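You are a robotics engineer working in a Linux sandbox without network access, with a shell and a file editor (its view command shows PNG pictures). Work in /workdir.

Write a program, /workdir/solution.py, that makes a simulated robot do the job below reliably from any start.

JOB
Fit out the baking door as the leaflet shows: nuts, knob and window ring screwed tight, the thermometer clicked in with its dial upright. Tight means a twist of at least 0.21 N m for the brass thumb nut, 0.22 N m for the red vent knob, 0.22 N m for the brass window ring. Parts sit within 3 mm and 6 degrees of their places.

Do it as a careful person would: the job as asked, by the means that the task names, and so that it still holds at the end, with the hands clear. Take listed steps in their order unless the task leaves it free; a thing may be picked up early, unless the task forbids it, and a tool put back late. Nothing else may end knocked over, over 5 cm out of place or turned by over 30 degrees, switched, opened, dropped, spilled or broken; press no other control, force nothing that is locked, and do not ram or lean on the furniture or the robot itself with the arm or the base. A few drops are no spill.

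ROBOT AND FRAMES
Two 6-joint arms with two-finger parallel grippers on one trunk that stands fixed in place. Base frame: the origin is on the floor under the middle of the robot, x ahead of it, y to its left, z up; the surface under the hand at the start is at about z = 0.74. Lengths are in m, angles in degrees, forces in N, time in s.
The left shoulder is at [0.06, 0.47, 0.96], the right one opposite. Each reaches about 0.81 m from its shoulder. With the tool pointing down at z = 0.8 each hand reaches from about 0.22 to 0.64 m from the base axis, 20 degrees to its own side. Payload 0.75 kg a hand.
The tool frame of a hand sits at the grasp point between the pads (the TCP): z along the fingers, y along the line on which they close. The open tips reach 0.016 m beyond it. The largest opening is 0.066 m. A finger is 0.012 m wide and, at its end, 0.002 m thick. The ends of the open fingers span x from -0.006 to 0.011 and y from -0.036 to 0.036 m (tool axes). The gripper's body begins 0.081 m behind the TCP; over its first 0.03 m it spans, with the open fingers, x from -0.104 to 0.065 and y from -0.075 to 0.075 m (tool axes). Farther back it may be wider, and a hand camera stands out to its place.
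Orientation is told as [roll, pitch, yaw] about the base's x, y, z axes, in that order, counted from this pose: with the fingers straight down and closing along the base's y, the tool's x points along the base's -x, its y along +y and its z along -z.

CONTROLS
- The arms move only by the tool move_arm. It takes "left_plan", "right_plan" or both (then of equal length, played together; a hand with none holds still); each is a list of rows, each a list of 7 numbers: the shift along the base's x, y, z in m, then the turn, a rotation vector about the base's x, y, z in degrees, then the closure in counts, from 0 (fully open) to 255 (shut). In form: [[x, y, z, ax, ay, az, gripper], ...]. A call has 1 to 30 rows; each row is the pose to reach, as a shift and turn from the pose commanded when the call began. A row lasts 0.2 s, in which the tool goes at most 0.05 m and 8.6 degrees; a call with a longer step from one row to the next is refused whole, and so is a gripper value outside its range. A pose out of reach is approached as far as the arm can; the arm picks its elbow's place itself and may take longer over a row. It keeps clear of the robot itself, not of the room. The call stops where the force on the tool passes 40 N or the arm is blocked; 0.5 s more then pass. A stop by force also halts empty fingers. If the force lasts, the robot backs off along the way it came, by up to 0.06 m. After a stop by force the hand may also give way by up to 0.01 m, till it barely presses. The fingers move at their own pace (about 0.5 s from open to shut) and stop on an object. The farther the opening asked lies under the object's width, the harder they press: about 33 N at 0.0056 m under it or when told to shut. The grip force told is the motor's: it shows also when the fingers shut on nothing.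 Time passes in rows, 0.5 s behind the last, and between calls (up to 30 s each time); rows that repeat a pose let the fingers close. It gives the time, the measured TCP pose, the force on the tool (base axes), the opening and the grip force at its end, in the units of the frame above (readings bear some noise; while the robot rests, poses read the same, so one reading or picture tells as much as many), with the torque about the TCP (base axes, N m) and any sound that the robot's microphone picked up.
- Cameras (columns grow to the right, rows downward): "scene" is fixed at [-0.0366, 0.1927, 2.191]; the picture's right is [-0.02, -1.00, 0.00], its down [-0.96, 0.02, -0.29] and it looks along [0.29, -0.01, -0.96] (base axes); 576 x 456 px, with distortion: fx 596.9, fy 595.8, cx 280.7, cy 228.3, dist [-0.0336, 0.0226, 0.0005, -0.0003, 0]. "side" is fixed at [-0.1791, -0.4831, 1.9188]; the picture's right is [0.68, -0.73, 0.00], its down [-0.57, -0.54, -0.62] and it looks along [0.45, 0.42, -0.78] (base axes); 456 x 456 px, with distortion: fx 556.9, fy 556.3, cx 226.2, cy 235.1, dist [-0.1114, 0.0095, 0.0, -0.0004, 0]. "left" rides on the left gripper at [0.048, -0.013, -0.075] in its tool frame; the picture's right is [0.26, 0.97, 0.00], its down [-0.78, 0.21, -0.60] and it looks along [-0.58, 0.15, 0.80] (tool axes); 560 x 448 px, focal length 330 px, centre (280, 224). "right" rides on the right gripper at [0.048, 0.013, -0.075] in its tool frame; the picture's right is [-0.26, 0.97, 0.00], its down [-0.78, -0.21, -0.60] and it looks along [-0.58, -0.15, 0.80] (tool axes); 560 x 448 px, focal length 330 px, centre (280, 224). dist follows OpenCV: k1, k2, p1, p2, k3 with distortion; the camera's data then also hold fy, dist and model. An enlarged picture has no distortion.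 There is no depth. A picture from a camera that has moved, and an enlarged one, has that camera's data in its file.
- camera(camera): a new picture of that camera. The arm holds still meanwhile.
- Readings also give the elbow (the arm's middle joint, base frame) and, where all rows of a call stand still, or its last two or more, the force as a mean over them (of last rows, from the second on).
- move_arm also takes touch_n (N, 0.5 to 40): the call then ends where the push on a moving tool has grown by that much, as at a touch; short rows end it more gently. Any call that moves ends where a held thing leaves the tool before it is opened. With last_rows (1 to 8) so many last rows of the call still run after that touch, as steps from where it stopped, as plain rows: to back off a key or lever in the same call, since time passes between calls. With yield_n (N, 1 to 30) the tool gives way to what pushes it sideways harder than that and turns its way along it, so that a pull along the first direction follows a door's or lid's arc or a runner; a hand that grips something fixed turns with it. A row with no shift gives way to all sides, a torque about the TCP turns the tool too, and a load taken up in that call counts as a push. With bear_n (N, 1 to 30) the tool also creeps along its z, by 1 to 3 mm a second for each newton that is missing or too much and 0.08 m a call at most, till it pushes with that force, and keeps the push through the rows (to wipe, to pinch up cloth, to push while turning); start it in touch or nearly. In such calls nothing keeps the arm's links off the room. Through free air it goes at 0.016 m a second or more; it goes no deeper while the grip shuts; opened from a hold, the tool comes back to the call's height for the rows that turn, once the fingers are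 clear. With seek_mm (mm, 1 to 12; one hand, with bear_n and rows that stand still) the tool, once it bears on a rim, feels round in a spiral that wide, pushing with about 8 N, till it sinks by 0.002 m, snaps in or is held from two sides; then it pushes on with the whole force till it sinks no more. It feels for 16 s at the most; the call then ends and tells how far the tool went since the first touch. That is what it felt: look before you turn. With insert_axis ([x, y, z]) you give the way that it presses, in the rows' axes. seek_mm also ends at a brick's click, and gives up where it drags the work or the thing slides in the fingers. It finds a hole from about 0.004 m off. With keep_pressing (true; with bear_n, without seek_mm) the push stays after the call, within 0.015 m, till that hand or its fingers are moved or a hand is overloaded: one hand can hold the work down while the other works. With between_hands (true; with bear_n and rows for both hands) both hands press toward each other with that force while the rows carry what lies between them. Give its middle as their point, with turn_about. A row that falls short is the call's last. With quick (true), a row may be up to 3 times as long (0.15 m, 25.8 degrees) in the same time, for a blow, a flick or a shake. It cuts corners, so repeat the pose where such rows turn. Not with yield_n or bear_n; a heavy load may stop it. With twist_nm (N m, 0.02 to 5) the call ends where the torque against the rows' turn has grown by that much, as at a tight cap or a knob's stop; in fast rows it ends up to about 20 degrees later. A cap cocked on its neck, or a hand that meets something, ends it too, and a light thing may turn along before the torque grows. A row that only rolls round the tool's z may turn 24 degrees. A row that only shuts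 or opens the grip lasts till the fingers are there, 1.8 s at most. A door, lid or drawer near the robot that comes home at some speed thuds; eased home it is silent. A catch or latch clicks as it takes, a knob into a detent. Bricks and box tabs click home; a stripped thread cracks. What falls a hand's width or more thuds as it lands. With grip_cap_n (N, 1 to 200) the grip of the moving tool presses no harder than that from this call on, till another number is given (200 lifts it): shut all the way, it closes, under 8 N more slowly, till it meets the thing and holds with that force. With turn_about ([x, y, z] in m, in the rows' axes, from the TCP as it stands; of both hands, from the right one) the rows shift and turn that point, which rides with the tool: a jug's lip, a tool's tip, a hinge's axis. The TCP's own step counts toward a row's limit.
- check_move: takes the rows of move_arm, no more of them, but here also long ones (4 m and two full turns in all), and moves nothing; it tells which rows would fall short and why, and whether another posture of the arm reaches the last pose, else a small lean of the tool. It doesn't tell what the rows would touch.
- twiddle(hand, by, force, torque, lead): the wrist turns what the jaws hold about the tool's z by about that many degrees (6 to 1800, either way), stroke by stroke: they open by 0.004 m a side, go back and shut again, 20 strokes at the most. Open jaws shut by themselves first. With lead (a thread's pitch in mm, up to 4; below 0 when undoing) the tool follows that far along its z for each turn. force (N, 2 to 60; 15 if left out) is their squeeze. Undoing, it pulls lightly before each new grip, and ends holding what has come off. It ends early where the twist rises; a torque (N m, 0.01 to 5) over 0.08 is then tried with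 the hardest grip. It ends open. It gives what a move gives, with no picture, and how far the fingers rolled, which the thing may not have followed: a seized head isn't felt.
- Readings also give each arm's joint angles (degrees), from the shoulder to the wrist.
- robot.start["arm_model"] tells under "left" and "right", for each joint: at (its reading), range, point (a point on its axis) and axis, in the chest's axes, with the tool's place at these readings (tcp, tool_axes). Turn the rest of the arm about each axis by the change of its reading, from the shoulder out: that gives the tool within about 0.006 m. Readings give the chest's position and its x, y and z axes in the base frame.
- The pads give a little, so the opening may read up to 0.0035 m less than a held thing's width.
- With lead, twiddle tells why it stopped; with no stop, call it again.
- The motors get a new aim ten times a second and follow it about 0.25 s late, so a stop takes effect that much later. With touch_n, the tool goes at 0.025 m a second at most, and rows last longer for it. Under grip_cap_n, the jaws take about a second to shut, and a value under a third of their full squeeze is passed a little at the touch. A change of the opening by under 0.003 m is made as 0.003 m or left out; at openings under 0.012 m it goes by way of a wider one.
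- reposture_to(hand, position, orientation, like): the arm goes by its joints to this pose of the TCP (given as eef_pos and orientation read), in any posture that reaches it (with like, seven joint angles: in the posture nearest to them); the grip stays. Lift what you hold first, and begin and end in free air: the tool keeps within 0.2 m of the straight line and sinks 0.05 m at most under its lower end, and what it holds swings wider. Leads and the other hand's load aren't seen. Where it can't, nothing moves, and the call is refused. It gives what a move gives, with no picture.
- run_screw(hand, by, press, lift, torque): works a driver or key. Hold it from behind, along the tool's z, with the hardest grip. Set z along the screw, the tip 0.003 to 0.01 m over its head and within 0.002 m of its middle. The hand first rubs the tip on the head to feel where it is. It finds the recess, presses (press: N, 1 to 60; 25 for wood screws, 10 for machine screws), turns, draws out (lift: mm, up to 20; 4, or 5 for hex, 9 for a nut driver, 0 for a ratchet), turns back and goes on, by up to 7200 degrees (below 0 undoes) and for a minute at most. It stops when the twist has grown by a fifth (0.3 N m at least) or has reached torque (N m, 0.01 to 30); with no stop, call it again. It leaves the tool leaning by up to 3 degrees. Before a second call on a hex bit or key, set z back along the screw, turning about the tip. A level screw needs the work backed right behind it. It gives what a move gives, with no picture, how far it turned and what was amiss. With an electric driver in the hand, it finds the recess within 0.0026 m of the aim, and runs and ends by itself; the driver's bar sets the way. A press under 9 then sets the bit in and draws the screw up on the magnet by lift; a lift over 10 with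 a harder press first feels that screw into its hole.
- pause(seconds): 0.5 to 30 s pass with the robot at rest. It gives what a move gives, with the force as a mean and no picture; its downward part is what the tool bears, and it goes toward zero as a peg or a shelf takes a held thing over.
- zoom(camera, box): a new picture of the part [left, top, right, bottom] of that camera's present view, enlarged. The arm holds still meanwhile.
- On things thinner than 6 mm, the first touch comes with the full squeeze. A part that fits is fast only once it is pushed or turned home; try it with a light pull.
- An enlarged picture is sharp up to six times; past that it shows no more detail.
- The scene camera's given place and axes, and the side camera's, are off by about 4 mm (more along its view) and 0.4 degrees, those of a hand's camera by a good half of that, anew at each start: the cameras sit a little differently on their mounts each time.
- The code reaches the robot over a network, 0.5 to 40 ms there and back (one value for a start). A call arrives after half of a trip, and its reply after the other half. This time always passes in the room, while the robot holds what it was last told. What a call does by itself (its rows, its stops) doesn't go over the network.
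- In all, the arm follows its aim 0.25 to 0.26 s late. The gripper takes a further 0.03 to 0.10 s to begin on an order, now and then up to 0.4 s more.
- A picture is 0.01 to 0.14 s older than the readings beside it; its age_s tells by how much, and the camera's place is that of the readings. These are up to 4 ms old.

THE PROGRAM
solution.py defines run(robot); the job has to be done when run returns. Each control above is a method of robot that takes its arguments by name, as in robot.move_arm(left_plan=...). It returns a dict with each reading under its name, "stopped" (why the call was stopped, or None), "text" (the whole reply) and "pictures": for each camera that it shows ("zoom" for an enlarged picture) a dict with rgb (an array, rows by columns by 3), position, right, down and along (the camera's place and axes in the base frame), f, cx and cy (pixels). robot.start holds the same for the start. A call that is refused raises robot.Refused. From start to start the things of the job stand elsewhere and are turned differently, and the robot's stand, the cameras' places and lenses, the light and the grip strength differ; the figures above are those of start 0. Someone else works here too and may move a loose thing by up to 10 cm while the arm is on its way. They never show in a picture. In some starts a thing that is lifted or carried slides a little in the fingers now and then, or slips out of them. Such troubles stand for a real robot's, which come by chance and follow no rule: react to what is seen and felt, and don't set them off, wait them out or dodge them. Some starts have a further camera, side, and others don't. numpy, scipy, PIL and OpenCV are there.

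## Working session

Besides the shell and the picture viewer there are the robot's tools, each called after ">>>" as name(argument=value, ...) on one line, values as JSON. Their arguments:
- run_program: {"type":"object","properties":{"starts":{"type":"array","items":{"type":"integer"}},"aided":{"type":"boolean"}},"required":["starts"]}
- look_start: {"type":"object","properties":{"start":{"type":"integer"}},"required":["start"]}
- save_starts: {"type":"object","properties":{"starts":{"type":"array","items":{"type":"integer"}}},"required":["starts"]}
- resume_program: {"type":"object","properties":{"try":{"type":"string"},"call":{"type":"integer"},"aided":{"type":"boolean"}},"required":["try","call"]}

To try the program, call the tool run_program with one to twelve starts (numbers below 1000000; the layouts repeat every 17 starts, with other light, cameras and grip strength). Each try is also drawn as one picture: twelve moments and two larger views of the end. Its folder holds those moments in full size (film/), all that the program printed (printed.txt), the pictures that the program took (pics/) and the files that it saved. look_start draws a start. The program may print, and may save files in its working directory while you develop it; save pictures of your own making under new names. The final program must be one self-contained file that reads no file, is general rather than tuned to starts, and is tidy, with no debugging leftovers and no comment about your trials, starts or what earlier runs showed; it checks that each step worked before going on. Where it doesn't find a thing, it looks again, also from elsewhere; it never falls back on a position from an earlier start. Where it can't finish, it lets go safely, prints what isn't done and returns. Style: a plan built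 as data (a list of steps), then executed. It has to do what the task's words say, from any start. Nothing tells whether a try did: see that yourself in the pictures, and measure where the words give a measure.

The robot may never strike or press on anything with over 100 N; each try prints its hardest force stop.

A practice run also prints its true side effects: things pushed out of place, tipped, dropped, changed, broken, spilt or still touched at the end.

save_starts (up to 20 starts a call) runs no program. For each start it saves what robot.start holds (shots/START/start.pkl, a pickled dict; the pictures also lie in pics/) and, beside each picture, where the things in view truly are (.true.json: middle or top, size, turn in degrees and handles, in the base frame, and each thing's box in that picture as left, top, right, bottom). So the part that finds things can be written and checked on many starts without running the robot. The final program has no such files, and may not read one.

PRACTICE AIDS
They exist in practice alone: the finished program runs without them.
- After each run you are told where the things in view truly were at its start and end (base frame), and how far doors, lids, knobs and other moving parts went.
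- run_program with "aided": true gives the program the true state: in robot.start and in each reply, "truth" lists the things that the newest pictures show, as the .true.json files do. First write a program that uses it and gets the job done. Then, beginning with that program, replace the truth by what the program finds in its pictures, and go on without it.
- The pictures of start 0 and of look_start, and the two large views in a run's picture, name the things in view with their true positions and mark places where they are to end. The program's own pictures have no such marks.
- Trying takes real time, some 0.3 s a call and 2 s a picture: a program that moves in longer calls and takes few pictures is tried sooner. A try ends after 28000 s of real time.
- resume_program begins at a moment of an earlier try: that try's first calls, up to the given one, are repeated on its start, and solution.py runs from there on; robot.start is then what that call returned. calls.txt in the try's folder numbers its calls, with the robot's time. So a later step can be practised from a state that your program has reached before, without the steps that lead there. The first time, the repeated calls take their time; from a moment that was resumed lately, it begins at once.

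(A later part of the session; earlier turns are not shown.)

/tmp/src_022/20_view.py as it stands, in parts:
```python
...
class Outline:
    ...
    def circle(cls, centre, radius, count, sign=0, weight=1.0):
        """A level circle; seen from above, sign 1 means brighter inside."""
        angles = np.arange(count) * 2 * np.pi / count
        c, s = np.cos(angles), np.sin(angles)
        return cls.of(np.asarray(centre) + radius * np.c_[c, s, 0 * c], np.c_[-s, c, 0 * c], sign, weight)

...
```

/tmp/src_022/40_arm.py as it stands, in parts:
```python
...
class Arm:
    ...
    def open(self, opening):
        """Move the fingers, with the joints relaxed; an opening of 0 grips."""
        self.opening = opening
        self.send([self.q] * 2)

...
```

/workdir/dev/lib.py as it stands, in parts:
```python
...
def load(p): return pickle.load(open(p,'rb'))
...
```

>>> run_program(starts=[4028,68,96,80,58,69,70,72,77,82,83,78], aided=true)

```text
start 4028: the program ran to its end; ended at 490 s after 326 calls; force stops 0; side effects: none; picture: runs/025_start4028/film.png
truly, at the start (base frame, m): long ceramic spacer middle [0.37, 0.57, 0.758], turned -92.0 degrees; long ceramic spacer middle [0.468, 0.443, 0.758], turned 4.0 degrees; wooden handle bar middle [0.593, 0.426, 0.751], turned -82.0 degrees; steel vent disc middle [0.314, -0.18, 0.749], turned 23.0 degrees; short brass collar middle [0.249, -0.312, 0.748], turned 14.0 degrees; round sight glass middle [0.424, -0.169, 0.746], turned -158.0 degrees; stepped ceramic bush middle [0.454, -0.236, 0.754], turned 75.0 degrees; brass thumb nut middle [0.46, 0.37, 0.748], turned -39.0 degrees; brass thumb nut middle [0.388, 0.344, 0.748], turned 56.0 degrees; red vent knob middle [0.616, -0.237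, 0.75], turned -154.0 degrees; brass window ring middle [0.415, -0.356, 0.752], turned -125.0 degrees; oven thermometer middle [0.364, 0.413, 0.767], turned -9.0 degrees; baking door middle [0.395, 0.09, 0.791], turned -90.0 degrees; leaflet middle [0.751, 0.179, 0.873], turned -93.0 degrees
truly, at the end (base frame, m): long ceramic spacer middle [0.381, 0.165, 0.79], turned -150.0 degrees; long ceramic spacer middle [0.38, 0.015, 0.79], turned -55.0 degrees; wooden handle bar middle [0.381, 0.09, 0.819], turned -90.0 degrees; steel vent disc middle [0.314, -0.18, 0.749], turned 23.0 degrees; short brass collar middle [0.249, -0.312, 0.748], turned 14.0 degrees; round sight glass middle [0.424, -0.169, 0.746], turned -158.0 degrees; stepped ceramic bush middle [0.454, -0.236, 0.754], turned 75.0 degrees; brass thumb nut middle [0.38, 0.165, 0.845], turned -58.0 degrees; brass thumb nut middle [0.38, 0.015, 0.845], turned 16.0 degrees; red vent knob middle [0.295, 0.09, 0.824], turned -109.0 degrees; brass window ring middle [0.415, -0.356, 0.752], turned -125.0 degrees; oven thermometer middle [0.364, 0.413, 0.767], turned -9.0 degrees; red sealing ring middle [0.35, -0.98, 0.755], turned -90.0 degrees
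326 calls 1897 s []

start 68: the program ran to its end; ended at 431 s after 273 calls; force stops 0; side effects: none; picture: runs/025_start68/film.png
truly, at the start (base frame, m): long ceramic spacer middle [0.608, 0.334, 0.758], turned 108.0 degrees; long ceramic spacer middle [0.339, 0.422, 0.758], turned -89.0 degrees; wooden handle bar middle [0.468, 0.562, 0.751], turned -90.0 degrees; steel vent disc middle [0.297, -0.085, 0.749], turned -71.0 degrees; short brass collar middle [0.409, -0.129, 0.748], turned -66.0 degrees; round sight glass middle [0.608, 0.2, 0.746], turned 107.0 degrees; stepped ceramic bush middle [0.367, -0.202, 0.754], turned -124.0 degrees; brass thumb nut middle [0.274, 0.436, 0.748], turned 132.0 degrees; brass thumb nut middle [0.563, 0.534, 0.748], turned 62.0 degrees; red vent knob middle [0.586, -0.221, 0.75], turned 122.0 degrees; brass window ring middle [0.438, -0.053, 0.752], turned 103.0 degrees; oven thermometer middle [0.332, 0.56, 0.756], turned 158.0 degrees; baking door middle [0.395, 0.19, 0.791], turned -90.0 degrees
truly, at the end (base frame, m): long ceramic spacer middle [0.38, 0.115, 0.79], turned 129.0 degrees; long ceramic spacer middle [0.38, 0.264, 0.79], turned -105.0 degrees; wooden handle bar middle [0.38, 0.189, 0.819], turned 90.0 degrees; steel vent disc middle [0.297, -0.085, 0.749], turned -71.0 degrees; short brass collar middle [0.409, -0.129, 0.748], turned -66.0 degrees; round sight glass middle [0.608, 0.2, 0.746], turned 107.0 degrees; stepped ceramic bush middle [0.367, -0.202, 0.754], turned -124.0 degrees; brass thumb nut middle [0.38, 0.115, 0.845], turned 74.0 degrees; brass thumb nut middle [0.38, 0.265, 0.845], turned 40.0 degrees; red vent knob middle [0.295, 0.19, 0.824],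 turned 94.0 degrees; brass window ring middle [0.438, -0.053, 0.752], turned 103.0 degrees; oven thermometer middle [0.334, 0.561, 0.755], turned 151.0 degrees; red sealing ring middle [0.35, -0.88, 0.755], turned -90.0 degrees
273 calls 1633 s []

start 96: the program ran to its end; ended at 452 s after 293 calls; force stops 0; side effects: none; picture: runs/025_start96/film.png
truly, at the start (base frame, m): long ceramic spacer middle [0.59, 0.315, 0.758], turned 167.0 degrees; long ceramic spacer middle [0.39, 0.555, 0.758], turned -75.0 degrees; wooden handle bar middle [0.652, 0.467, 0.751], turned -44.0 degrees; steel vent disc middle [0.499, -0.379, 0.749], turned 4.0 degrees; short brass collar middle [0.332, -0.236, 0.748], turned -123.0 degrees; round sight glass middle [0.444, -0.151, 0.746], turned -131.0 degrees; stepped ceramic bush middle [0.661, -0.16, 0.754], turned 170.0 degrees; brass thumb nut middle [0.521, 0.381, 0.748], turned -132.0 degrees; brass thumb nut middle [0.397, 0.38, 0.748], turned 59.0 degrees; red vent knob middle [0.553, -0.165, 0.75], turned -2.0 degrees; brass window ring middle [0.615, -0.405, 0.752], turned -112.0 degrees; oven thermometer middle [0.46, 0.485, 0.778], turned -90.0 degrees; baking door middle [0.495, 0.09, 0.791], turned -90.0 degrees
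truly, at the end (base frame, m): long ceramic spacer middle [0.48, 0.015, 0.79], turned 136.0 degrees; long ceramic spacer middle [0.48, 0.165, 0.79], turned -128.0 degrees; wooden handle bar middle [0.48, 0.09, 0.819], turned -90.0 degrees; steel vent disc middle [0.499, -0.379, 0.749], turned 4.0 degrees; short brass collar middle [0.332, -0.236, 0.748], turned -123.0 degrees; round sight glass middle [0.444, -0.151, 0.746], turned -131.0 degrees; stepped ceramic bush middle [0.661, -0.16, 0.754], turned 170.0 degrees; brass thumb nut middle [0.48, 0.015, 0.845], turned 178.0 degrees; brass thumb nut middle [0.48, 0.165, 0.845], turned 45.0 degrees; red vent knob middle [0.395, 0.09, 0.824], turned 26.0 degrees; brass window ring middle [0.615, -0.405, 0.752], turned -112.0 degrees; oven thermometer middle [0.46, 0.485, 0.778], turned -90.0 degrees
293 calls 1721 s []

start 80: the program ran to its end; ended at 482 s after 317 calls; force stops 0; side effects: none; picture: runs/025_start80/film.png
truly, at the start (base frame, m): long ceramic spacer middle [0.524, 0.333, 0.758], turned 46.0 degrees; long ceramic spacer middle [0.287, 0.603, 0.758], turned 157.0 degrees; wooden handle bar middle [0.466, 0.419, 0.751], turned 93.0 degrees; steel vent disc middle [0.296, -0.225, 0.749], turned -79.0 degrees; short brass collar middle [0.573, -0.159, 0.748], turned -29.0 degrees; round sight glass middle [0.249, -0.358, 0.746], turned -89.0 degrees; stepped ceramic bush middle [0.41, -0.37, 0.754], turned 56.0 degrees; brass thumb nut middle [0.351, 0.322, 0.748], turned 66.0 degrees; brass thumb nut middle [0.255, 0.312, 0.748], turned 88.0 degrees; red vent knob middle [0.467, -0.269, 0.75], turned 175.0 degrees; brass window ring middle [0.657, -0.092, 0.752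], turned -59.0 degrees; oven thermometer middle [0.395, 0.511, 0.756], turned -48.0 degrees; baking door middle [0.395, 0.09, 0.791], turned -90.0 degrees
truly, at the end (base frame, m): long ceramic spacer middle [0.38, 0.165, 0.79], turned 16.0 degrees; long ceramic spacer middle [0.38, 0.014, 0.79], turned 82.0 degrees; wooden handle bar middle [0.38, 0.09, 0.819], turned 90.0 degrees; steel vent disc middle [0.296, -0.225, 0.749], turned -79.0 degrees; short brass collar middle [0.573, -0.159, 0.748], turned -29.0 degrees; round sight glass middle [0.249, -0.358, 0.746], turned -89.0 degrees; stepped ceramic bush middle [0.41, -0.37, 0.754], turned 56.0 degrees; brass thumb nut middle [0.38, 0.165, 0.845], turned 61.0 degrees; brass thumb nut middle [0.38, 0.015, 0.845], turned 164.0 degrees; red vent knob middle [0.295, 0.09, 0.824], turned -143.0 degrees; brass window ring middle [0.657, -0.092, 0.752], turned -59.0 degrees; oven thermometer middle [0.393, 0.512, 0.755], turned -48.0 degrees
317 calls 1875 s []

start 58: the program ran to its end; ended at 610 s after 384 calls; force stops 0; side effects: none; picture: runs/025_start58/film.png
truly, at the start (base frame, m): long ceramic spacer middle [0.247, 0.277, 0.758], turned 31.0 degrees; long ceramic spacer middle [0.393, 0.249, 0.758], turned -92.0 degrees; wooden handle bar middle [0.602, 0.335, 0.751], turned 168.0 degrees; steel vent disc middle [0.6, -0.323, 0.749], turned -100.0 degrees; short brass collar middle [0.23, -0.478, 0.748], turned -135.0 degrees; round sight glass middle [0.471, -0.308, 0.746], turned -123.0 degrees; stepped ceramic bush middle [0.62, -0.142, 0.754], turned 80.0 degrees; brass thumb nut middle [0.297, 0.239, 0.748], turned -164.0 degrees; brass thumb nut middle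 [0.544, 0.412, 0.748], turned -24.0 degrees; red vent knob middle [0.463, -0.469, 0.75], turned 68.0 degrees; brass window ring middle [0.375, -0.265, 0.752], turned 172.0 degrees; oven thermometer middle [0.382, 0.319, 0.767], turned 96.0 degrees; baking door middle [0.395, -0.01, 0.791], turned -90.0 degrees
truly, at the end (base frame, m): long ceramic spacer middle [0.38, -0.086, 0.79], turned 135.0 degrees; long ceramic spacer middle [0.38, 0.065, 0.79], turned -61.0 degrees; wooden handle bar middle [0.381, -0.011, 0.819], turned 90.0 degrees; steel vent disc middle [0.6, -0.323, 0.749], turned -100.0 degrees; short brass collar middle [0.23, -0.478, 0.748], turned -135.0 degrees; round sight glass middle [0.471, -0.308, 0.746], turned -123.0 degrees; stepped ceramic bush middle [0.62, -0.142, 0.754], turned 80.0 degrees; brass thumb nut middle [0.38, 0.065, 0.845], turned -165.0 degrees; brass thumb nut middle [0.38, -0.085, 0.845], turned -108.0 degrees; red vent knob middle [0.295, -0.01, 0.824], turned -133.0 degrees; brass window ring middle [0.375, -0.265, 0.752], turned 172.0 degrees; oven thermometer middle [0.382, 0.319, 0.767], turned 96.0 degrees; red sealing ring middle [0.35, -1.08, 0.755], turned -90.0 degrees
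384 calls 2217 s []

start 69: the program ran to its end; ended at 488 s after 313 calls; force stops 0; side effects: none; picture: runs/025_start69/film.png
truly, at the start (base frame, m): long ceramic spacer middle [0.606, 0.132, 0.758], turned 67.0 degrees; long ceramic spacer middle [0.261, 0.433, 0.758], turned -8.0 degrees; wooden handle bar middle [0.293, 0.626, 0.751], turned 88.0 degrees; steel vent disc middle [0.333, -0.091, 0.749], turned 98.0 degrees; short brass collar middle [0.238, -0.078, 0.748], turned -43.0 degrees; round sight glass middle [0.602, -0.035, 0.746], turned -69.0 degrees; stepped ceramic bush middle [0.503, -0.067, 0.754], turned 64.0 degrees; brass thumb nut middle [0.344, 0.45, 0.748], turned -171.0 degrees; brass thumb nut middle [0.395, 0.522, 0.748], turned 132.0 degrees; red vent knob middle [0.337, -0.295, 0.75], turned -106.0 degrees; brass window ring middle [0.426, -0.19, 0.752], turned 7.0 degrees; oven thermometer middle [0.41, 0.666, 0.767], turned 82.0 degrees; baking door middle [0.395, 0.19, 0.791], turned -90.0 degrees
truly, at the end (base frame, m): long ceramic spacer middle [0.38, 0.116, 0.79], turned 37.0 degrees; long ceramic spacer middle [0.381, 0.267, 0.79], turned -23.0 degrees; wooden handle bar middle [0.38, 0.191, 0.819], turned 89.0 degrees; steel vent disc middle [0.333, -0.091, 0.749], turned 98.0 degrees; short brass collar middle [0.238, -0.078, 0.748], turned -43.0 degrees; round sight glass middle [0.602, -0.035, 0.746], turned -69.0 degrees; stepped ceramic bush middle [0.503, -0.067, 0.754], turned 64.0 degrees; brass thumb nut middle [0.383, 0.11, 0.844], turned -170.0 degrees; brass thumb nut middle [0.389, 0.267, 0.843], turned 98.0 degrees; red vent knob middle [0.295, 0.193, 0.824], turned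 46.0 degrees; brass window ring middle [0.426, -0.19, 0.752], turned 7.0 degrees; oven thermometer middle [0.41, 0.666, 0.767], turned 82.0 degrees; red sealing ring middle [0.35, -0.88, 0.755], turned -90.0 degrees
313 calls 1727 s ['fit left thumb nut: the fingers did not close on the thumb nut']

start 70: the program ran to its end; ended at 406 s after 254 calls; force stops 0; side effects: none; picture: runs/025_start70/film.png
truly, at the start (base frame, m): long ceramic spacer middle [0.238, 0.305, 0.758], turned -58.0 degrees; long ceramic spacer middle [0.272, 0.477, 0.758], turned 20.0 degrees; wooden handle bar middle [0.532, 0.283, 0.751], turned 13.0 degrees; steel vent disc middle [0.326, -0.281, 0.749], turned 71.0 degrees; short brass collar middle [0.474, -0.384, 0.748], turned 152.0 degrees; round sight glass middle [0.579, -0.417, 0.746], turned 169.0 degrees; stepped ceramic bush middle [0.367, -0.414, 0.754], turned 152.0 degrees; brass thumb nut middle [0.419, 0.485, 0.748], turned 54.0 degrees; brass thumb nut middle [0.374, 0.294, 0.748], turned 63.0 degrees; red vent knob middle [0.616, -0.114, 0.75], turned 154.0 degrees; brass window ring middle [0.455, -0.218, 0.752], turned 83.0 degrees; oven thermometer middle [0.453, 0.382, 0.767], turned -139.0 degrees; baking door middle [0.395, 0.04, 0.791], turned -90.0 degrees
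truly, at the end (base frame, m): long ceramic spacer middle [0.381, -0.035, 0.79], turned 48.0 degrees; long ceramic spacer middle [0.38, 0.115, 0.79], turned -25.0 degrees; wooden handle bar middle [0.381, 0.04, 0.819], turned -90.0 degrees; steel vent disc middle [0.326, -0.281, 0.749], turned 71.0 degrees; short brass collar middle [0.474, -0.384, 0.748], turned 152.0 degrees; round sight glass middle [0.579, -0.417, 0.746], turned 169.0 degrees; stepped ceramic bush middle [0.367, -0.414, 0.754], turned 152.0 degrees; brass thumb nut middle [0.38, -0.035, 0.845], turned 75.0 degrees; brass thumb nut middle [0.38, 0.115, 0.845], turned 59.0 degrees; red vent knob middle [0.295, 0.04, 0.824], turned 171.0 degrees; brass window ring middle [0.455, -0.218, 0.752], turned 83.0 degrees; oven thermometer middle [0.453, 0.382, 0.767], turned -139.0 degrees
254 calls 1448 s []

start 72: the program ran to its end; ended at 496 s after 329 calls; force stops 0; side effects: door nut1 is still touched; picture: runs/025_start72/film.png
truly, at the start (base frame, m): long ceramic spacer middle [0.264, 0.317, 0.758], turned 8.0 degrees; long ceramic spacer middle [0.381, 0.543, 0.758], turned -41.0 degrees; wooden handle bar middle [0.56, 0.434, 0.751], turned -8.0 degrees; steel vent disc middle [0.436, -0.198, 0.749], turned 84.0 degrees; short brass collar middle [0.622, -0.01, 0.748], turned 140.0 degrees; round sight glass middle [0.602, -0.163, 0.746], turned 109.0 degrees; stepped ceramic bush middle [0.412, -0.311, 0.754], turned 137.0 degrees; brass thumb nut middle [0.6, 0.364, 0.748], turned -139.0 degrees; brass thumb nut middle [0.235, 0.561, 0.748], turned 145.0 degrees; red vent knob middle [0.646, -0.306, 0.75], turned -147.0 degrees; brass window ring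 middle [0.607, 0.069, 0.752], turned -87.0 degrees; oven thermometer middle [0.451, 0.343, 0.767], turned -65.0 degrees; baking door middle [0.395, 0.09, 0.791], turned -90.0 degrees
truly, at the end (base frame, m): long ceramic spacer middle [0.38, 0.015, 0.79], turned -52.0 degrees; long ceramic spacer middle [0.38, 0.165, 0.79], turned -135.0 degrees; wooden handle bar middle [0.433, 0.042, 0.787], turned -119.0 degrees; steel vent disc middle [0.436, -0.198, 0.749], turned 84.0 degrees; short brass collar middle [0.622, -0.01, 0.748], turned 140.0 degrees; round sight glass middle [0.602, -0.163, 0.746], turned 109.0 degrees; stepped ceramic bush middle [0.412, -0.311, 0.754], turned 137.0 degrees; brass thumb nut middle [0.38, 0.165, 0.845], turned -60.0 degrees; brass thumb nut middle [0.234, 0.556, 0.822], turned 135.0 degrees; red vent knob middle [0.646, -0.306, 0.75], turned -147.0 degrees; brass window ring middle [0.607, 0.069, 0.752], turned -87.0 degrees; oven thermometer middle [0.451, 0.343, 0.767], turned -65.0 degrees; red sealing ring middle [0.35, -0.98, 0.755], turned -90.0 degrees
slide
    self.shift(*np.linspace(0, 1, int(2 + norm(way) / (4 * MM)))[1:, None] * way)
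    ~~~~~~~~~~^^^^^^^^^^^^^^^^^^^^^^^^^^^^^^^^^^^^^^^^^^^^^^^^^^^^^^^^^^^^^^^^^^^
  File "solution.py", line 783, in shift
    self.follow([self.aim.shifted(shift) for shift in shifts])
    ~~~~~~~~~~~^^^^^^^^^^^^^^^^^^^^^^^^^^^^^^^^^^^^^^^^^^^^^^^
  File "solution.py", line 770, in follow
    raise Trouble(f"the {self.side} arm {reply['stopped'] or 'fell short'}")
<run_path>.Trouble: the left arm fell short

329 calls 1977 s ['fit right thumb nut: the thumb nut does not go in', 'fit right thumb nut: the left arm fell short', 'fit right thumb nut: the left arm fell short']

start 77: the program ran to its end; ended at 513 s after 324 calls; force stops 0; side effects: none; picture: runs/025_start77/film.png
truly, at the start (base frame, m): long ceramic spacer middle [0.329, 0.343, 0.758], turned 154.0 degrees; long ceramic spacer middle [0.55, 0.341, 0.758], turned 158.0 degrees; wooden handle bar middle [0.635, 0.438, 0.751], turned -101.0 degrees; steel vent disc middle [0.355, -0.197, 0.749], turned 29.0 degrees; short brass collar middle [0.585, -0.207, 0.748], turned -59.0 degrees; round sight glass middle [0.39, -0.337, 0.746], turned -176.0 degrees; stepped ceramic bush middle [0.594, -0.399, 0.754], turned -18.0 degrees; brass thumb nut middle [0.265, 0.41, 0.748], turned -165.0 degrees; brass thumb nut middle [0.263, 0.356, 0.748], turned 158.0 degrees; red vent knob middle [0.601, -0.342, 0.75], turned -112.0 degrees; brass window ring middle [0.507, -0.176, 0.752], turned -147.0 degrees; oven thermometer middle [0.412, 0.352, 0.767], turned 70.0 degrees; baking door middle [0.395, 0.09, 0.791], turned -90.0 degrees; leaflet middle [0.774, 0.014, 0.873], turned -89.0 degrees
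truly, at the end (base frame, m): long ceramic spacer middle [0.38, 0.015, 0.79], turned 125.0 degrees; long ceramic spacer middle [0.38, 0.165, 0.79], turned 126.0 degrees; wooden handle bar middle [0.38, 0.091, 0.819], turned 90.0 degrees; steel vent disc middle [0.355, -0.197, 0.749], turned 29.0 degrees; short brass collar middle [0.585, -0.207, 0.748], turned -59.0 degrees; round sight glass middle [0.39, -0.337, 0.746], turned -176.0 degrees; stepped ceramic bush middle [0.594, -0.399, 0.754], turned -18.0 degrees; brass thumb nut middle [0.38, 0.015, 0.845], turned -75.0 degrees; brass thumb nut middle [0.386, 0.156, 0.843], turned -144.0 degrees; red vent knob middle [0.295, 0.09, 0.824], turned -84.0 degrees; brass window ring middle [0.507, -0.176, 0.752], turned -147.0 degrees; oven thermometer middle [0.412, 0.352, 0.767], turned 70.0 degrees; red sealing ring middle [0.35, -0.98, 0.755], turned -90.0 degrees
324 calls 1870 s []

start 82: the program ran to its end; ended at 491 s after 325 calls; force stops 0; side effects: none; picture: runs/025_start82/film.png
truly, at the start (base frame, m): long ceramic spacer middle [0.278, 0.382, 0.758], turned 81.0 degrees; long ceramic spacer middle [0.423, 0.642, 0.758], turned -66.0 degrees; wooden handle bar middle [0.583, 0.405, 0.751], turned -11.0 degrees; steel vent disc middle [0.349, -0.122, 0.749], turned -83.0 degrees; short brass collar middle [0.482, -0.092, 0.748], turned 63.0 degrees; round sight glass middle [0.626, -0.248, 0.746], turned 134.0 degrees; stepped ceramic bush middle [0.46, -0.349, 0.754], turned -40.0 degrees; brass thumb nut middle [0.401, 0.372, 0.748], turned -158.0 degrees; brass thumb nut middle [0.419, 0.44, 0.748], turned -164.0 degrees; red vent knob middle [0.471, -0.217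, 0.75], turned 116.0 degrees; brass window ring middle [0.588, -0.105, 0.752], turned -79.0 degrees; oven thermometer middle [0.34, 0.45, 0.767], turned 99.0 degrees; baking door middle [0.445, 0.14, 0.791], turned -90.0 degrees
truly, at the end (base frame, m): long ceramic spacer middle [0.431, 0.065, 0.79], turned 51.0 degrees; long ceramic spacer middle [0.43, 0.215, 0.79], turned -130.0 degrees; wooden handle bar middle [0.43, 0.14, 0.819], turned -90.0 degrees; steel vent disc middle [0.349, -0.122, 0.749], turned -83.0 degrees; short brass collar middle [0.482, -0.092, 0.748], turned 63.0 degrees; round sight glass middle [0.626, -0.248, 0.746], turned 134.0 degrees; stepped ceramic bush middle [0.46, -0.349, 0.754], turned -40.0 degrees; brass thumb nut middle [0.43, 0.065, 0.845], turned -151.0 degrees; brass thumb nut middle [0.43, 0.215, 0.845], turned 165.0 degrees; red vent knob middle [0.345, 0.14, 0.824], turned 72.0 degrees; brass window ring middle [0.588, -0.105, 0.752], turned -79.0 degrees; oven thermometer middle [0.34, 0.45, 0.767], turned 99.0 degrees; red sealing ring middle [0.4, -0.93, 0.755], turned -90.0 degrees
325 calls 1889 s []

start 83: the program ran to its end; ended at 712 s after 431 calls; force stops 0; side effects: none; picture: runs/025_start83/film.png
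truly, at the start (base frame, m): long ceramic spacer middle [0.292, 0.308, 0.758], turned -17.0 degrees; long ceramic spacer middle [0.453, 0.266, 0.758], turned -146.0 degrees; wooden handle bar middle [0.491, 0.48, 0.751], turned -61.0 degrees; steel vent disc middle [0.35, -0.228, 0.749], turned 146.0 degrees; short brass collar middle [0.448, -0.308, 0.748], turned 147.0 degrees; round sight glass middle [0.49, -0.36, 0.746], turned 177.0 degrees; stepped ceramic bush middle [0.365, -0.335, 0.754], turned -154.0 degrees; brass thumb nut middle [0.523, 0.284, 0.748], turned -63.0 degrees; brass thumb nut middle [0.625, 0.428, 0.748], turned -152.0 degrees; red vent knob middle [0.661, -0.301, 0.75], turned 112.0 degrees; brass window ring middle [0.503, -0.229, 0.752], turned 15.0 degrees; oven thermometer middle [0.323, 0.528, 0.767], turned 132.0 degrees; baking door middle [0.445, 0.04, 0.791], turned -90.0 degrees
truly, at the end (base frame, m): long ceramic spacer middle [0.433, 0.115, 0.79], turned -17.0 degrees; long ceramic spacer middle [0.431, -0.035, 0.79], turned 151.0 degrees; wooden handle bar middle [0.432, 0.04, 0.819], turned -91.0 degrees; steel vent disc middle [0.35, -0.228, 0.749], turned 146.0 degrees; short brass collar middle [0.448, -0.308, 0.748], turned 147.0 degrees; round sight glass middle [0.49, -0.36, 0.746], turned 177.0 degrees; stepped ceramic bush middle [0.365, -0.335, 0.754], turned -154.0 degrees; brass thumb nut middle [0.432, 0.115, 0.845], turned -89.0 degrees; brass thumb nut middle [0.431, -0.035, 0.845], turned -166.0 degrees; red vent knob middle [0.347, 0.041, 0.824], turned 160.0 degrees; brass window ring middle [0.503, -0.229, 0.752], turned 15.0 degrees; oven thermometer middle [0.323, 0.528, 0.767], turned 132.0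 degrees; red sealing ring middle [0.4, -1.03, 0.755], turned -90.0 degrees
431 calls 2536 s ['fit right spacer: the left arm stopped in row 9 (left hand): the hel', 'fit left thumb nut: the thumb nut does not go in']

start 78: the program ran to its end; ended at 680 s after 439 calls; force stops 1, the hardest at 51 N; side effects: none; picture: runs/025_start78/film.png
truly, at the start (base frame, m): long ceramic spacer middle [0.381, 0.356, 0.758], turned 98.0 degrees; long ceramic spacer middle [0.305, 0.438, 0.758], turned -105.0 degrees; wooden handle bar middle [0.615, 0.454, 0.751], turned 149.0 degrees; steel vent disc middle [0.316, -0.225, 0.749], turned -118.0 degrees; short brass collar middle [0.426, -0.391, 0.748], turned 2.0 degrees; round sight glass middle [0.331, -0.324, 0.746], turned 82.0 degrees; stepped ceramic bush middle [0.368, -0.389, 0.754], turned 145.0 degrees; brass thumb nut middle [0.474, 0.361, 0.748], turned -126.0 degrees; brass thumb nut middle [0.6, 0.062, 0.748], turned -48.0 degrees; red vent knob middle [0.682, -0.204, 0.75], turned -17.0 degrees; brass window ring middle [0.481, -0.472, 0.752], turned 145.0 degrees; oven thermometer middle [0.39, 0.553, 0.767], turned 179.0 degrees; baking door middle [0.395, 0.04, 0.791], turned -90.0 degrees
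truly, at the end (base frame, m): long ceramic spacer middle [0.38, 0.114, 0.79], turned 66.0 degrees; long ceramic spacer middle [0.38, -0.035, 0.79], turned -2.0 degrees; wooden handle bar middle [0.381, 0.039, 0.819], turned 90.0 degrees; steel vent disc middle [0.316, -0.225, 0.749], turned -118.0 degrees; short brass collar middle [0.426, -0.391, 0.748], turned 2.0 degrees; round sight glass middle [0.331, -0.324, 0.746], turned 82.0 degrees; stepped ceramic bush middle [0.368, -0.389, 0.754], turned 145.0 degrees; brass thumb nut middle [0.38, 0.115, 0.845], turned 92.0 degrees; brass thumb nut middle [0.38, -0.035, 0.845], turned -102.0 degrees; red vent knob middle [0.295, 0.04, 0.824], turned -18.0 degrees; brass window ring middle [0.481, -0.472, 0.752], turned 145.0 degrees; oven thermometer middle [0.39, 0.553, 0.767], turned 179.0 degrees; red sealing ring middle [0.35, -1.03, 0.755], turned -90.0 degrees
439 calls 2481 s ['fit left thumb nut: the left arm fell short']
```

```bash
cd /workdir; cp /tmp/solution_023.py solution.py; for r in runs/025_*; do echo "## $r"; grep -E "INJECT|PERCHED|lowered|TROUBLE|=====|\] seated|strayed" $r/dev.txt | awk '/fit left thumb nut 0/{p=1} p' | sed -E 's/array|np.float64//g; s/  +/ /g; s/ miss .*//; s/ real .*//; s/ target .* T / T /' | cut -c1-190 > /tmp/o_$(basename $r).txt; grep -c . /tmp/o_$(basename $r).txt; done; cat /tmp/o_025_start69.txt; echo; cat /tmp/o_025_start77.txt; echo; cat /tmp/o_025_start72.txt
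```

```text
## runs/025_start4028
24
## runs/025_start58
33
## runs/025_start68
23
## runs/025_start69
28
## runs/025_start70
22
## runs/025_start72
27
## runs/025_start77
27
## runs/025_start78
29
## runs/025_start80
28
## runs/025_start82
27
## runs/025_start83
32
## runs/025_start96
24
[149 267] ===== fit left thumb nut 0
[157 280] TROUBLE the fingers did not close on the thumb nut ['fit', 'fetch', 'take', 'pinch']
[157 280] ===== fit left thumb nut 1
[188 320] INJECT thumb nut lean 0 [3.69 0.28 0.02]
[203 340] lowered 6.2
[205 340] PERCHED False thumb nut seen [ 3.9 -2.46 5.97] tilt 2.2 T [(([ 20., 254., 8.]), -176.0, 0), (([ -9., 71., 106.]), 101.0, 38)]
[209 343] seated left thumb nut False 6.2
[212 345] seated left thumb nut False 6.2
[215 350] seated left thumb nut False 6.2
[219 359] seated left thumb nut False 6.2
[229 365] strayed False
[229 365] ===== arm offsets 0
[229 365] ===== fit right thumb nut 0
[240 386] INJECT thumb nut lean 0 [3.2 0.77 0.02]
[254 404] lowered 8.3
[256 405] PERCHED False thumb nut seen [ 4.82 -3.37 8.21] tilt 2.9 T [(([-10., -80., 107.]), -179.0, 28), (([ -7., 75., 103.]), 99.0, 54)]
[260 407] seated right thumb nut False 8.3
[263 409] seated right thumb nut False 8.3
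[266 414] seated right thumb nut False 8.3
[270 423] seated right thumb nut False 8.3
[280 429] strayed False
[280 429] ===== arm offsets 0
[280 429] ===== fit vent knob 0
[294 458] INJECT vent knob lean 40 [ 2.19 -0.43 -1.83]
[305 474] lowered 7.6
[307 475] PERCHED False vent knob seen [-0.04 2.24 8.08] tilt 0.1 T [(([-100., 1., 84.]), 45.0, 0)]
[311 477] seated vent knob True 8.8
[311 477] ===== clear for 0

[153 273] ===== fit left thumb nut 0
[163 291] INJECT thumb nut lean 0 [ 3.04 -0.71 -0.02]
[178 311] lowered 8.6
[180 311] PERCHED False thumb nut seen [ 5. -4.33 9.8 ] tilt 2.8 T [(([-130., 320., 8.]), -165.0, 0), (([ -8., 70., 109.]), -148.0, 28)]
[184 314] seated left thumb nut False 8.6
[187 316] seated left thumb nut False 8.6
[190 320] seated left thumb nut False 8.6
[194 329] seated left thumb nut False 8.6
[204 336] strayed False
[204 336] ===== arm offsets 0
[204 336] ===== fit right thumb nut 0
[219 369] INJECT thumb nut lean 8 [ 3.91 -0.3 -0.54]
[233 388] lowered 13.0
[236 390] INJECT thumb nut lean 8 [-4.09 -0.77 0.58]
[251 410] lowered 8.8
[253 410] PERCHED False thumb nut seen [-0.68 0.24 8.45] tilt 0.2 T [(([-15., -75., 105.]), -75.0, 0), (([ -9., 66., 103.]), -144.0, 51)]
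[257 413] seated right thumb nut True 8.5
[257 413] ===== arm offsets 0
[257 413] ===== fit vent knob 0
[272 445] INJECT vent knob lean 16 [ 2.81 0.06 -0.83]
[286 464] lowered 11.7
[289 466] INJECT vent knob lean 16 [ 3.27 -1. -0.95]
[301 481] lowered 11.0
[316 499] lowered 7.8
[318 500] PERCHED False vent knob seen [1.28 0.9 7.9 ] tilt 1.0 T [(([-100., 0., 84.]), -84.0, 0)]
[322 503] seated vent knob True 9.0
[322 503] ===== clear for 0

[150 266] ===== fit left thumb nut 0
[161 283] INJECT thumb nut lean 0 [-3.72 0.2 -0.01]
[174 301] lowered 13.1
[177 303] INJECT thumb nut lean 0 [ 3.76 0.77 -0.01]
[188 316] lowered 7.3
[190 317] PERCHED False thumb nut seen [ 2.88 -2.76 7.31] tilt 2.5 T [(([-11., 70., 106.]), -147.0, 33), (([-160., 471., 8.]), 145.0, 0)]
[194 319] seated left thumb nut False 7.3
[197 321] seated left thumb nut False 7.3
[200 326] seated left thumb nut False 7.3
[204 335] seated left thumb nut False 7.3
[214 342] strayed True
[233 374] lowered 8.1
[235 374] PERCHED False thumb nut seen [-0.32 -0.03 8.31] tilt 0.1 T [(([-15., 75., 105.]), -60.0, 0), (([-160., 471., 8.]), 145.0, 0)]
[239 377] seated left thumb nut True 8.3
[239 377] ===== arm offsets 0
[239 377] ===== fit right thumb nut 0
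[251 397] INJECT thumb nut lean -16 [3.78 0.46 1.09]
[264 410] lowered 31.1
[267 412] INJECT thumb nut lean -16 [ 3.66 -0.11 1.07]
[280 425] lowered 30.5
[296 440] lowered 34.5
[312 455] lowered 34.4
[314 456] TROUBLE the thumb nut does not go in ['fit', 'fetch', 'put']
[314 456] ===== fit right thumb nut 1
[319 473] TROUBLE the left arm fell short ['recover', 'put_back', 'lower', 'slide', 'shift', 'follow']
[319 473] ===== fit right thumb nut 2
[324 484] TROUBLE the left arm fell short ['recover', 'put_back', 'lower', 'slide', 'shift', 'follow']
```

```bash
cd /workdir; awk '/fit handle bar 0/{p=1} /fit left thumb nut 0/{p=0} p' runs/025_start72/dev.txt | sed -E 's/array|np.float64//g; s/  +/ /g' | cut -c1-230; grep -h PERCHED runs/025_*/dev.txt | sed -E 's/array|np.float64//g; s/  +/ /g; s/ target .* T / T /' | cut -c1-170
```

```text
[109 206] ===== fit handle bar 0 real 702
[109 206] take handle bar left 180 0 0 [550.77 433.82 740. ] tilt 0
[110 208] glide l z 881.8 miss [-0.04 -0.2 0.9 -0.03 -0.16 -0.07] w 65.6
[111 211] swing l 1 q [-3. 34. 74. -2. 73. 3.] miss [-1.36 -0.27 -1.39 -0.19 0.21 0.02]
[112 212] glide l z 817.0 miss [ 0.09 -0.03 -0.88 0.1 0.06 0.39] w 65.6
[113 212] locate fitted handle bar share 0.63 n 42 sc 0.15 d [ 0.26 -16.96 -0.74 0. -0.01 -0.31] tilt 0.0 T [(([219., 319., 11.]), -9.0, 0)]
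[113 212] locate fitted handle bar share 0.33 n 22 sc 0.62 d [ -3.76 -14.57 0.13 -0. -0. -9.91] tilt 0.0 T [(([219., 319., 11.]), -9.0, 0)]
[113 212] locate fitted handle bar share 0.41 n 39 sc 0.53 d [-2.28 10.52 -0.36 1.77 -0.04 -6.52] tilt 88.2 T [(([219., 319., 11.]), -9.0, 0)]
[114 216] glide l z 784.3 miss [ 2.31 -1.18 0.53 0.03 -0.29 0.08] w 43.5
[116 220] settle [0.7 0.36 1.02] [-0.14 -0.06 0.08] q [-5. 43. 78. -2. 60. 1.]
[117 221] slide [ 0.35 0.18 -15.49] went [ 0.27 0.15 -14.35 -0.01 0.1 0.06] F [ 0. -0.5 3.3]
[118 222] slide [ 0.22 0.11 -2.64] went [ 0.09 -0.12 -2.3 -0.02 -0.1 -0.01] F [ 2.2 -0.3 3.6]
[119 223] open 0 w 29.6 32.7 went [-0.1 0.01 -0.01 0.01 0.1 0. ]
[119 223] put [-15. -0. 68.] yaw 90 tilt 0
[120 225] glide l z 892.3 miss [ 0.26 -0.79 3.1 -0.13 -0.17 -0.17] w 29.6
[121 228] swing l 1 q [-49. 32. 76. -2. 73. 39.] miss [ 1.16 -1.54 3.26 -0.09 -0.08 0.09]
[122 228] refine sight_held handle bar share 0.66 n 57 sc 0.24 d [-0.12 -0.32 0.24 0.32 0.34 -1.09] tilt 0.5 T [(([-17., -66., 133.]), -91.0, 0)]
[122 228] locate sight_held handle bar share 0.69 n 60 sc 0.33 d [-0.12 -4.99 9.46 -7.91 0.45 -1.04] tilt 7.9 T [(([-17., -66., 133.]), -91.0, 0)]
[123 228] door left True [ 0.21 -0.32 0.38 -0.04 -0.03 -0.03]
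[124 230] glide l z 874.1 miss [ 1.04 -0.34 1.34 0.07 0.02 -0.19] w 29.6
[129 239] settle [-0.07 0.14 0.34] [-0.04 0.02 -0.2 ] q [-49. 33. 77. -2. 70. 38.]
[130 240] slide [-0.04 0.07 -4. ] went [-0.21 0.2 -3.6 -0.1 -0.1 -0.02] F [ 0.6 -2.8 2.6]
[131 241] slide [ 0.05 -0. -4. ] went [ 0.29 -0. -1.7 -0.09 -0.1 -0.21] F [ 2.2 -2.4 6. ]
[132 242] slide [-0.12 0.02 -4. ] went [ 0.18 -0. -2.9 -0.2 -0.1 -0.02] F [ 0.7 -1.6 6.3]
[133 244] slide [ -0.24 0.07 -15. ] went [ 0.27 -0.18 -14.75 -0.02 0.02 0.04] F [ 1.1 -2. 5.6]
[134 245] slide [ -0.37 0.16 -13.22] went [ -0.45 -0.09 -12.83 -0.21 -0.09 -0.06] F [ 2.4 -1.5 6. ]
[135 246] slide [-0.16 0.26 -4. ] went [-0.11 0.11 -4.52 0.09 0.11 0.09] F [ 1.1 -2.7 6.5]
[136 247] slide [-0.08 0.18 -4. ] went [-0.4 0.3 -4.01 0.09 0.01 -0.01] F [ 1. -2.4 6.1]
[136 247] lowered -5.6 miss [0.24 0.01 5.64] [ 0.39 0.27 -0. ]
[137 248] open 44 w 44.5 0.0 went [ 0.01 0.81 -1.91 0.2 0.11 -0.1 ]
[138 249] glide l z 877.5 miss [-0.72 -0.46 -0.24 -0.04 -0.13 -0.21] w 44.5
[139 249] door left True [-0.04 0.11 -0.61 0.04 0.02 0.03]
[140 249] locate sight_seated handle bar share 0.38 n 37 sc 0.59 d [ 1.96 0. -6.62 0.02 -0.02 0.74] tilt 0.0 T [(([-11., -34., 93.]), -87.0, 29)]
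[140 249] seated handle bar False -5.6
[141 252] swing l 1 q [-50. 14. 89. -2. 72. -2.] miss [ 1.97 -0.39 2.49 -0.21 -0.37 -0.16]
[142 252] door left True [ 0.06 -0.17 0.42 -0.04 -0.03 -0.05]
[143 252] locate sight_seated handle bar share 0.21 n 33 sc 0.58 d [-2.04 -0.11 -5.73 -0.04 -0.06 -0.05] tilt 0.1 T [(([-11., -34., 93.]), -87.0, 29)]
[143 252] seated handle bar False -5.6
[144 257] swing l 1 q [-57. 25. 73. 3. 81. -74.] miss [-0.53 -0.28 0.09 0.15 0.01 0.11]
[145 257] door left True [-0.06 -0.19 -0.15 -0.01 0.06 -0.05]
[146 257] locate sight_seated handle bar share 0.17 n 23 sc 0.55 d [-0.48 -0.63 6.39 -0.08 0.07 0.06] tilt 0.1 T [(([-11., -34., 93.]), -87.0, 29)]
[146 257] seated handle bar False -5.6
[148 266] swing l 1 q [-41. 22. 78. -7. 79. 73.] miss [ 0.04 -0.81 0.92 0.07 0.1 0.11]
[149 266] door left True [-0.05 0.36 0.05 0.02 -0.02 0.03]
[150 266] locate sight_seated handle bar share 0.47 n 60 sc 0.60 d [ 2.49 0.09 -7.61 -0.02 0.3 1.33] tilt 0.3 T [(([-11., -34., 93.]), -87.0, 29)]
[150 266] seated handle bar True -13.3
[150 266] ===== arm offsets 0 real 873
[218 343] PERCHED False thumb nut seen [-0.54 0.17 8.38] tilt 0.0 T [(([-15., 75., 105.]), -59.0, 0), (([ -7., 254., 8.]), 56.0, 0)]
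[286 426] PERCHED False thumb nut seen [-0.09 0.48 8.34] tilt 0.1 T [(([-15., 75., 105.]), -58.0, 0), (([-15., -75., 105.]), 15.0, 0)]
[320 478] PERCHED False vent knob seen [-0.24 0.04 8.19] tilt 0.7 T [(([-100., 0., 84.]), -109.0, 0)]
[169 297] PERCHED False thumb nut seen [-0.48 0.41 8.56] tilt 0.2 T [(([-15., 75., 105.]), -165.0, 0), (([149., 422., 8.]), -24.0, 0)]
[203 343] PERCHED True thumb nut seen [ 2.31 -3.5 11.72] tilt 18.8 T [(([-15., 75., 105.]), -165.0, 0), (([-12., -81., 109.]), -109.0, 19)]
[222 365] PERCHED True thumb nut seen [ 3.61 -3.46 12.74] tilt 0.7 T [(([-15., 75., 105.]), -165.0, 0), (([-11., -80., 110.]), -108.0, 1)]
[243 390] PERCHED False thumb nut seen [-0.33 1.14 7.86] tilt 0.2 T [(([-15., 75., 105.]), -165.0, 0), (([-15., -75., 105.]), -108.0, 0)]
[300 470] PERCHED False vent knob seen [ 2.4 7.18 10.45] tilt 4.1 T [(([-95., 10., 88.]), 133.0, 5)]
[378 598] PERCHED False vent knob seen [-0.19 -0.58 7.98] tilt 0.8 T [(([-100., 0., 84.]), -133.0, 0)]
[159 275] PERCHED False thumb nut seen [-0.43 0.41 8.13] tilt 0.2 T [(([-121., 246., 8.]), 132.0, 0), (([-15., 75., 105.]), 40.0, 0)]
[217 345] PERCHED False thumb nut seen [-0.29 0.52 8.45] tilt 0.2 T [(([-15., -75., 105.]), 74.0, 0), (([-15., 75., 105.]), 40.0, 0)]
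[267 418] PERCHED False vent knob seen [0.75 1.06 7.97] tilt 0.6 T [(([-100., 0., 84.]), 94.0, 0)]
[205 340] PERCHED False thumb nut seen [ 3.9 -2.46 5.97] tilt 2.2 T [(([ 20., 254., 8.]), -176.0, 0), (([ -9., 71., 106.]), 101.0, 38)]
[256 405] PERCHED False thumb nut seen [ 4.82 -3.37 8.21] tilt 2.9 T [(([-10., -80., 107.]), -179.0, 28), (([ -7., 75., 103.]), 99.0, 54)]
[307 475] PERCHED False vent knob seen [-0.04 2.24 8.08] tilt 0.1 T [(([-100., 1., 84.]), 45.0, 0)]
[170 290] PERCHED False thumb nut seen [-0.49 0.26 8.27] tilt 0.3 T [(([ 24., 445., 8.]), 54.0, 0), (([-15., 75., 105.]), 59.0, 0)]
[197 326] PERCHED True thumb nut seen [ 3.03 -4.9 11.94] tilt 13.8 T [(([-11., -82., 109.]), 75.0, 14), (([-15., 75., 105.]), 59.0, 0)]
[212 342] PERCHED False thumb nut seen [-0.6 0.6 7.88] tilt 0.3 T [(([-15., -75., 105.]), 75.0, 0), (([-15., 75., 105.]), 59.0, 0)]
[248 394] PERCHED False vent knob seen [1.77 3.79 7.51] tilt 1.9 T [(([-100., 0., 84.]), 171.0, 0)]
[190 317] PERCHED False thumb nut seen [ 2.88 -2.76 7.31] tilt 2.5 T [(([-11., 70., 106.]), -147.0, 33), (([-160., 471., 8.]), 145.0, 0)]
[235 374] PERCHED False thumb nut seen [-0.32 -0.03 8.31] tilt 0.1 T [(([-15., 75., 105.]), -60.0, 0), (([-160., 471., 8.]), 145.0, 0)]
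[180 311] PERCHED False thumb nut seen [ 5. -4.33 9.8 ] tilt 2.8 T [(([-130., 320., 8.]), -165.0, 0), (([ -8., 70., 109.]), -148.0, 28)]
[253 410] PERCHED False thumb nut seen [-0.68 0.24 8.45] tilt 0.2 T [(([-15., -75., 105.]), -75.0, 0), (([ -9., 66., 103.]), -144.0, 51)]
[318 500] PERCHED False vent knob seen [1.28 0.9 7.9 ] tilt 1.0 T [(([-100., 0., 84.]), -84.0, 0)]
[271 433] PERCHED True thumb nut seen [ 3.28 -1.77 11.28] tilt 25.0 T [(([ -9., 71., 107.]), -148.0, 25), (([205., 22., 8.]), -48.0, 0)]
[286 449] PERCHED True thumb nut seen [ 1.84 -2.07 11. ] tilt 15.3 T [(([-12., 72., 108.]), -150.0, 15), (([205., 22., 8.]), -48.0, 0)]
[340 541] PERCHED False thumb nut seen [-0.31 0.46 8.66] tilt 0.1 T [(([-15., 75., 105.]), 92.0, 0), (([205., 22., 8.]), -48.0, 0)]
[371 580] PERCHED False thumb nut seen [-0.45 0.56 8.11] tilt 0.2 T [(([-15., 75., 105.]), 92.0, 0), (([-15., -75., 105.]), -102.0, 0)]
[433 667] PERCHED False vent knob seen [1.29 0.02 7.68] tilt 0.5 T [(([-100., 0., 84.]), -18.0, 0)]
[160 275] PERCHED True thumb nut seen [-1.99 2.53 12.32] tilt 11.8 T [(([-17., 79., 109.]), 60.0, 12), (([-140., 222., 8.]), 88.0, 0)]
[188 304] PERCHED False thumb nut seen [-0.25 0.15 8.52] tilt 0.1 T [(([-15., 75., 105.]), 61.0, 0), (([-140., 222., 8.]), 88.0, 0)]
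[247 383] PERCHED False thumb nut seen [-0.24 0.14 8.25] tilt 0.2 T [(([-15., 75., 105.]), 61.0, 0), (([-15., -75., 105.]), 164.0, 0)]
[311 469] PERCHED False vent knob seen [0.22 0.67 8.33] tilt 3.5 T [(([-100., 1., 85.]), -143.0, 5)]
[201 324] PERCHED False thumb nut seen [-0.87 0.13 8.49] tilt 0.2 T [(([-44., 232., 8.]), -158.0, 0), (([-15., 75., 105.]), 165.0, 0)]
[247 381] PERCHED True thumb nut seen [ 2.79 -2.33 11.9 ] tilt 17.7 T [(([-10., -79., 108.]), -150.0, 17), (([-15., 75., 105.]), 165.0, 0)]
[264 400] PERCHED False thumb nut seen [-0.51 0.19 8.31] tilt 0.1 T [(([-15., -75., 105.]), -151.0, 0), (([-15., 75., 105.]), 165.0, 0)]
[319 479] PERCHED False vent knob seen [1.07 0.28 7.79] tilt 0.7 T [(([-100., 0., 84.]), 72.0, 0)]
[210 371] PERCHED True thumb nut seen [-0.74 0.45 8.55] tilt 24.4 T [(([-13., 73., 105.]), -86.0, 25), (([180., 388., 8.]), -152.0, 0)]
[227 390] PERCHED True thumb nut seen [ 3.78 -3.28 11.09] tilt 12.8 T [(([-11., 70., 109.]), -89.0, 13), (([180., 388., 8.]), -152.0, 0)]
[264 450] PERCHED True thumb nut seen [ 3.08 -8.35 16.05] tilt 28.3 T [(([-16., 68., 113.]), -93.0, 29), (([178., 388., 8.]), -152.0, 0)]
[319 523] PERCHED False thumb nut seen [-0.15 0.59 8.53] tilt 0.2 T [(([-15., 75., 105.]), -89.0, 0), (([178., 388., 8.]), -152.0, 0)]
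[374 587] PERCHED False thumb nut seen [-0.19 0.29 7.84] tilt 0.1 T [(([-15., 75., 105.]), -89.0, 0), (([-16., -75., 105.]), -166.0, 0)]
[425 700] PERCHED False vent knob seen [0.26 0.18 8.19] tilt 0.7 T [(([-100., 1., 84.]), 160.0, 0)]
[172 288] PERCHED False thumb nut seen [-0.39 0.07 8.54] tilt 0.5 T [(([ 26., 291., 8.]), -132.0, 0), (([-15., 75., 105.]), 45.0, 0)]
[200 323] PERCHED True thumb nut seen [-0.94 0.51 8.32] tilt 25.1 T [(([-13., -77., 105.]), -180.0, 25), (([-15., 75., 105.]), 45.0, 0)]
[217 344] PERCHED False thumb nut seen [-0.98 0.83 8.96] tilt 0.3 T [(([-15., -75., 105.]), 178.0, 0), (([-15., 75., 105.]), 45.0, 0)]
[287 439] PERCHED False vent knob seen [-0.2 0.16 8.06] tilt 0.2 T [(([-100., 0., 84.]), 26.0, 0)]
```

```bash
cd /workdir; cat dev/sh.py dev/rp.py | head -50; cat > /tmp/rv.py <<'E'
import sys,pickle,cv2,numpy as np
ims=[]
for a in sys.argv[2:]:
    run,n=a.split(':');R=pickle.load(open(f'/workdir/runs/{run}/rec.pkl','rb'))
    r=[x for x in R if x['n']==int(n)][0]
    im=cv2.imdecode(np.frombuffer(r['png'],np.uint8),1)[...,::-1].copy();im=np.uint8(255*(im/255)**.8)
    if r.get('px') is not None:
        for p,g in zip(r['px'],r['good']): cv2.circle(im,tuple(int(v) for v in p),2,(0,255,0) if g else (0,0,255),-1)
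    im=cv2.resize(im,(480,384));cv2.putText(im,a,(5,20),0,.6,(0,255,255),1);ims.append(im)
while len(ims)%4:ims.append(ims[0]*0)
cv2.imwrite(sys.argv[1],np.vstack([np.hstack(ims[i:i+4]) for i in range(0,len(ims),4)]))
E
grep -H -E "(fitted|sight_held|sight_seated) handle bar" runs/025_start{68,70}/dev.txt | cut -c1-110
python3 /tmp/rv.py /tmp/m.png 025_start72:113 025_start72:122 025_start72:140 025_start72:150 025_start69:205 025_start69:256 025_start77:180 025_start72:190
```

```text
import sys,re
run,lo,hi=sys.argv[1],int(sys.argv[2]),int(sys.argv[3]);skip=sys.argv[4] if len(sys.argv)>4 else 'glide|settle|swing|  open|  press|slide|door (left|right)|TEXT'
for l in open('runs/%s/dev.txt'%run):
    m=re.match(r'\[(\d+) \d+\] (.*)',l)
    if m and lo<=int(m[1])<=hi and not re.search(skip,m[2]):
        b=re.sub(r'\s+',' ',m[2].replace('array','').replace('locate fitted','lf').replace('share ','')); b=re.sub(r'(\.\d)\d\b',r'\1',b[:30])[:0]+b
        print(m[1],(b.split(' T ')[0] if 'lf' in b[:3] else b)[:170])
"""replay of a recorded try through its own solution.py: replay(run, upto) -> ns, job"""
import glob,json,os,pickle,sys,numpy as np,cv2
np.set_printoptions(precision=2,suppress=True,linewidth=200)
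class End(Exception):pass
def pic(p):
    d=json.load(open(p[:-4]+'.json'));d['rgb']=cv2.imread(p)[...,::-1].copy();return d
class Rec:
    class Refused(Exception):pass
    def __init__(s,run,upto):
        d='/workdir/runs/'+run;s.n=0;s.upto=upto
        s.raw={r[0]:r for r in pickle.load(open(d+'/raw.pkl','rb'))}
        s.pics=[p for p in sorted(glob.glob(d+'/pics/*.png'),key=lambda p:int(os.path.basename(p).split('_')[0])) if not os.path.basename(p).startswith('000')]
        r=dict(s.raw[1][3]);r.update({k:v for k,v in s.raw[2][3].items() if k.startswith('left')} if 0 else {})
        r['pictures']={c:pic(d+'/pics/000_%s.png'%c) for c in('left','right','scene')};s.start=r
    def step(s):
        s.n+=1
        if s.n>s.upto: raise End
    def move(s,**k):
        s.step();r=dict(s.raw[s.n][3]);r['text']=s.raw[s.n][4];return r
    move_arm=reposture_to=move
    def camera(s,camera):
        s.step();assert s.n not in s.raw;p=s.pics.pop(0);assert camera in p,p;s.last=p;return {'pictures':{camera:pic(p)}}
    def zoom(s,camera,box):
        s.step();assert s.n not in s.raw;p=s.pics.pop(0);assert 'zoom' in p,p;s.last=p;return {'pictures':{'zoom':pic(p)}}
def source():
    ns={}
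    for f in sorted(glob.glob('/workdir/src/*.py')): exec(compile(open(f).read(),f,'exec'),ns)
    return ns
runs/025_start68/dev.txt:[115 216] locate fitted handle bar share 1.00 n 72 sc 0.25 d [ 0.6   1.97 -0.19 -0.02
runs/025_start68/dev.txt:[123 231] refine sight_held handle bar share 0.62 n 40 sc 0.50 d [ 0.   -2.95 -4.05 -
runs/025_start68/dev.txt:[123 231] locate sight_held handle bar share 1.00 n 65 sc 0.44 d [-0.04  0.16 -4.13  
runs/025_start68/dev.txt:[137 244] locate sight_seated handle bar share 0.96 n 67 sc 0.37 d [-0.49  1.1   0.62
runs/025_start70/dev.txt:[114 218] locate fitted handle bar share 1.00 n 94 sc 0.26 d [ 0.19  1.33  0.45 -0.1 
runs/025_start70/dev.txt:[122 231] refine sight_held handle bar share 0.47 n 32 sc 0.55 d [ 0.07 -0.36  0.09 -
runs/025_start70/dev.txt:[122 231] locate sight_held handle bar share 0.96 n 65 sc 0.39 d [-0.1   0.15 -4.26  
runs/025_start70/dev.txt:[143 256] locate sight_seated handle bar share 0.93 n 87 sc 0.27 d [ 0.85  0.58  0.49
```

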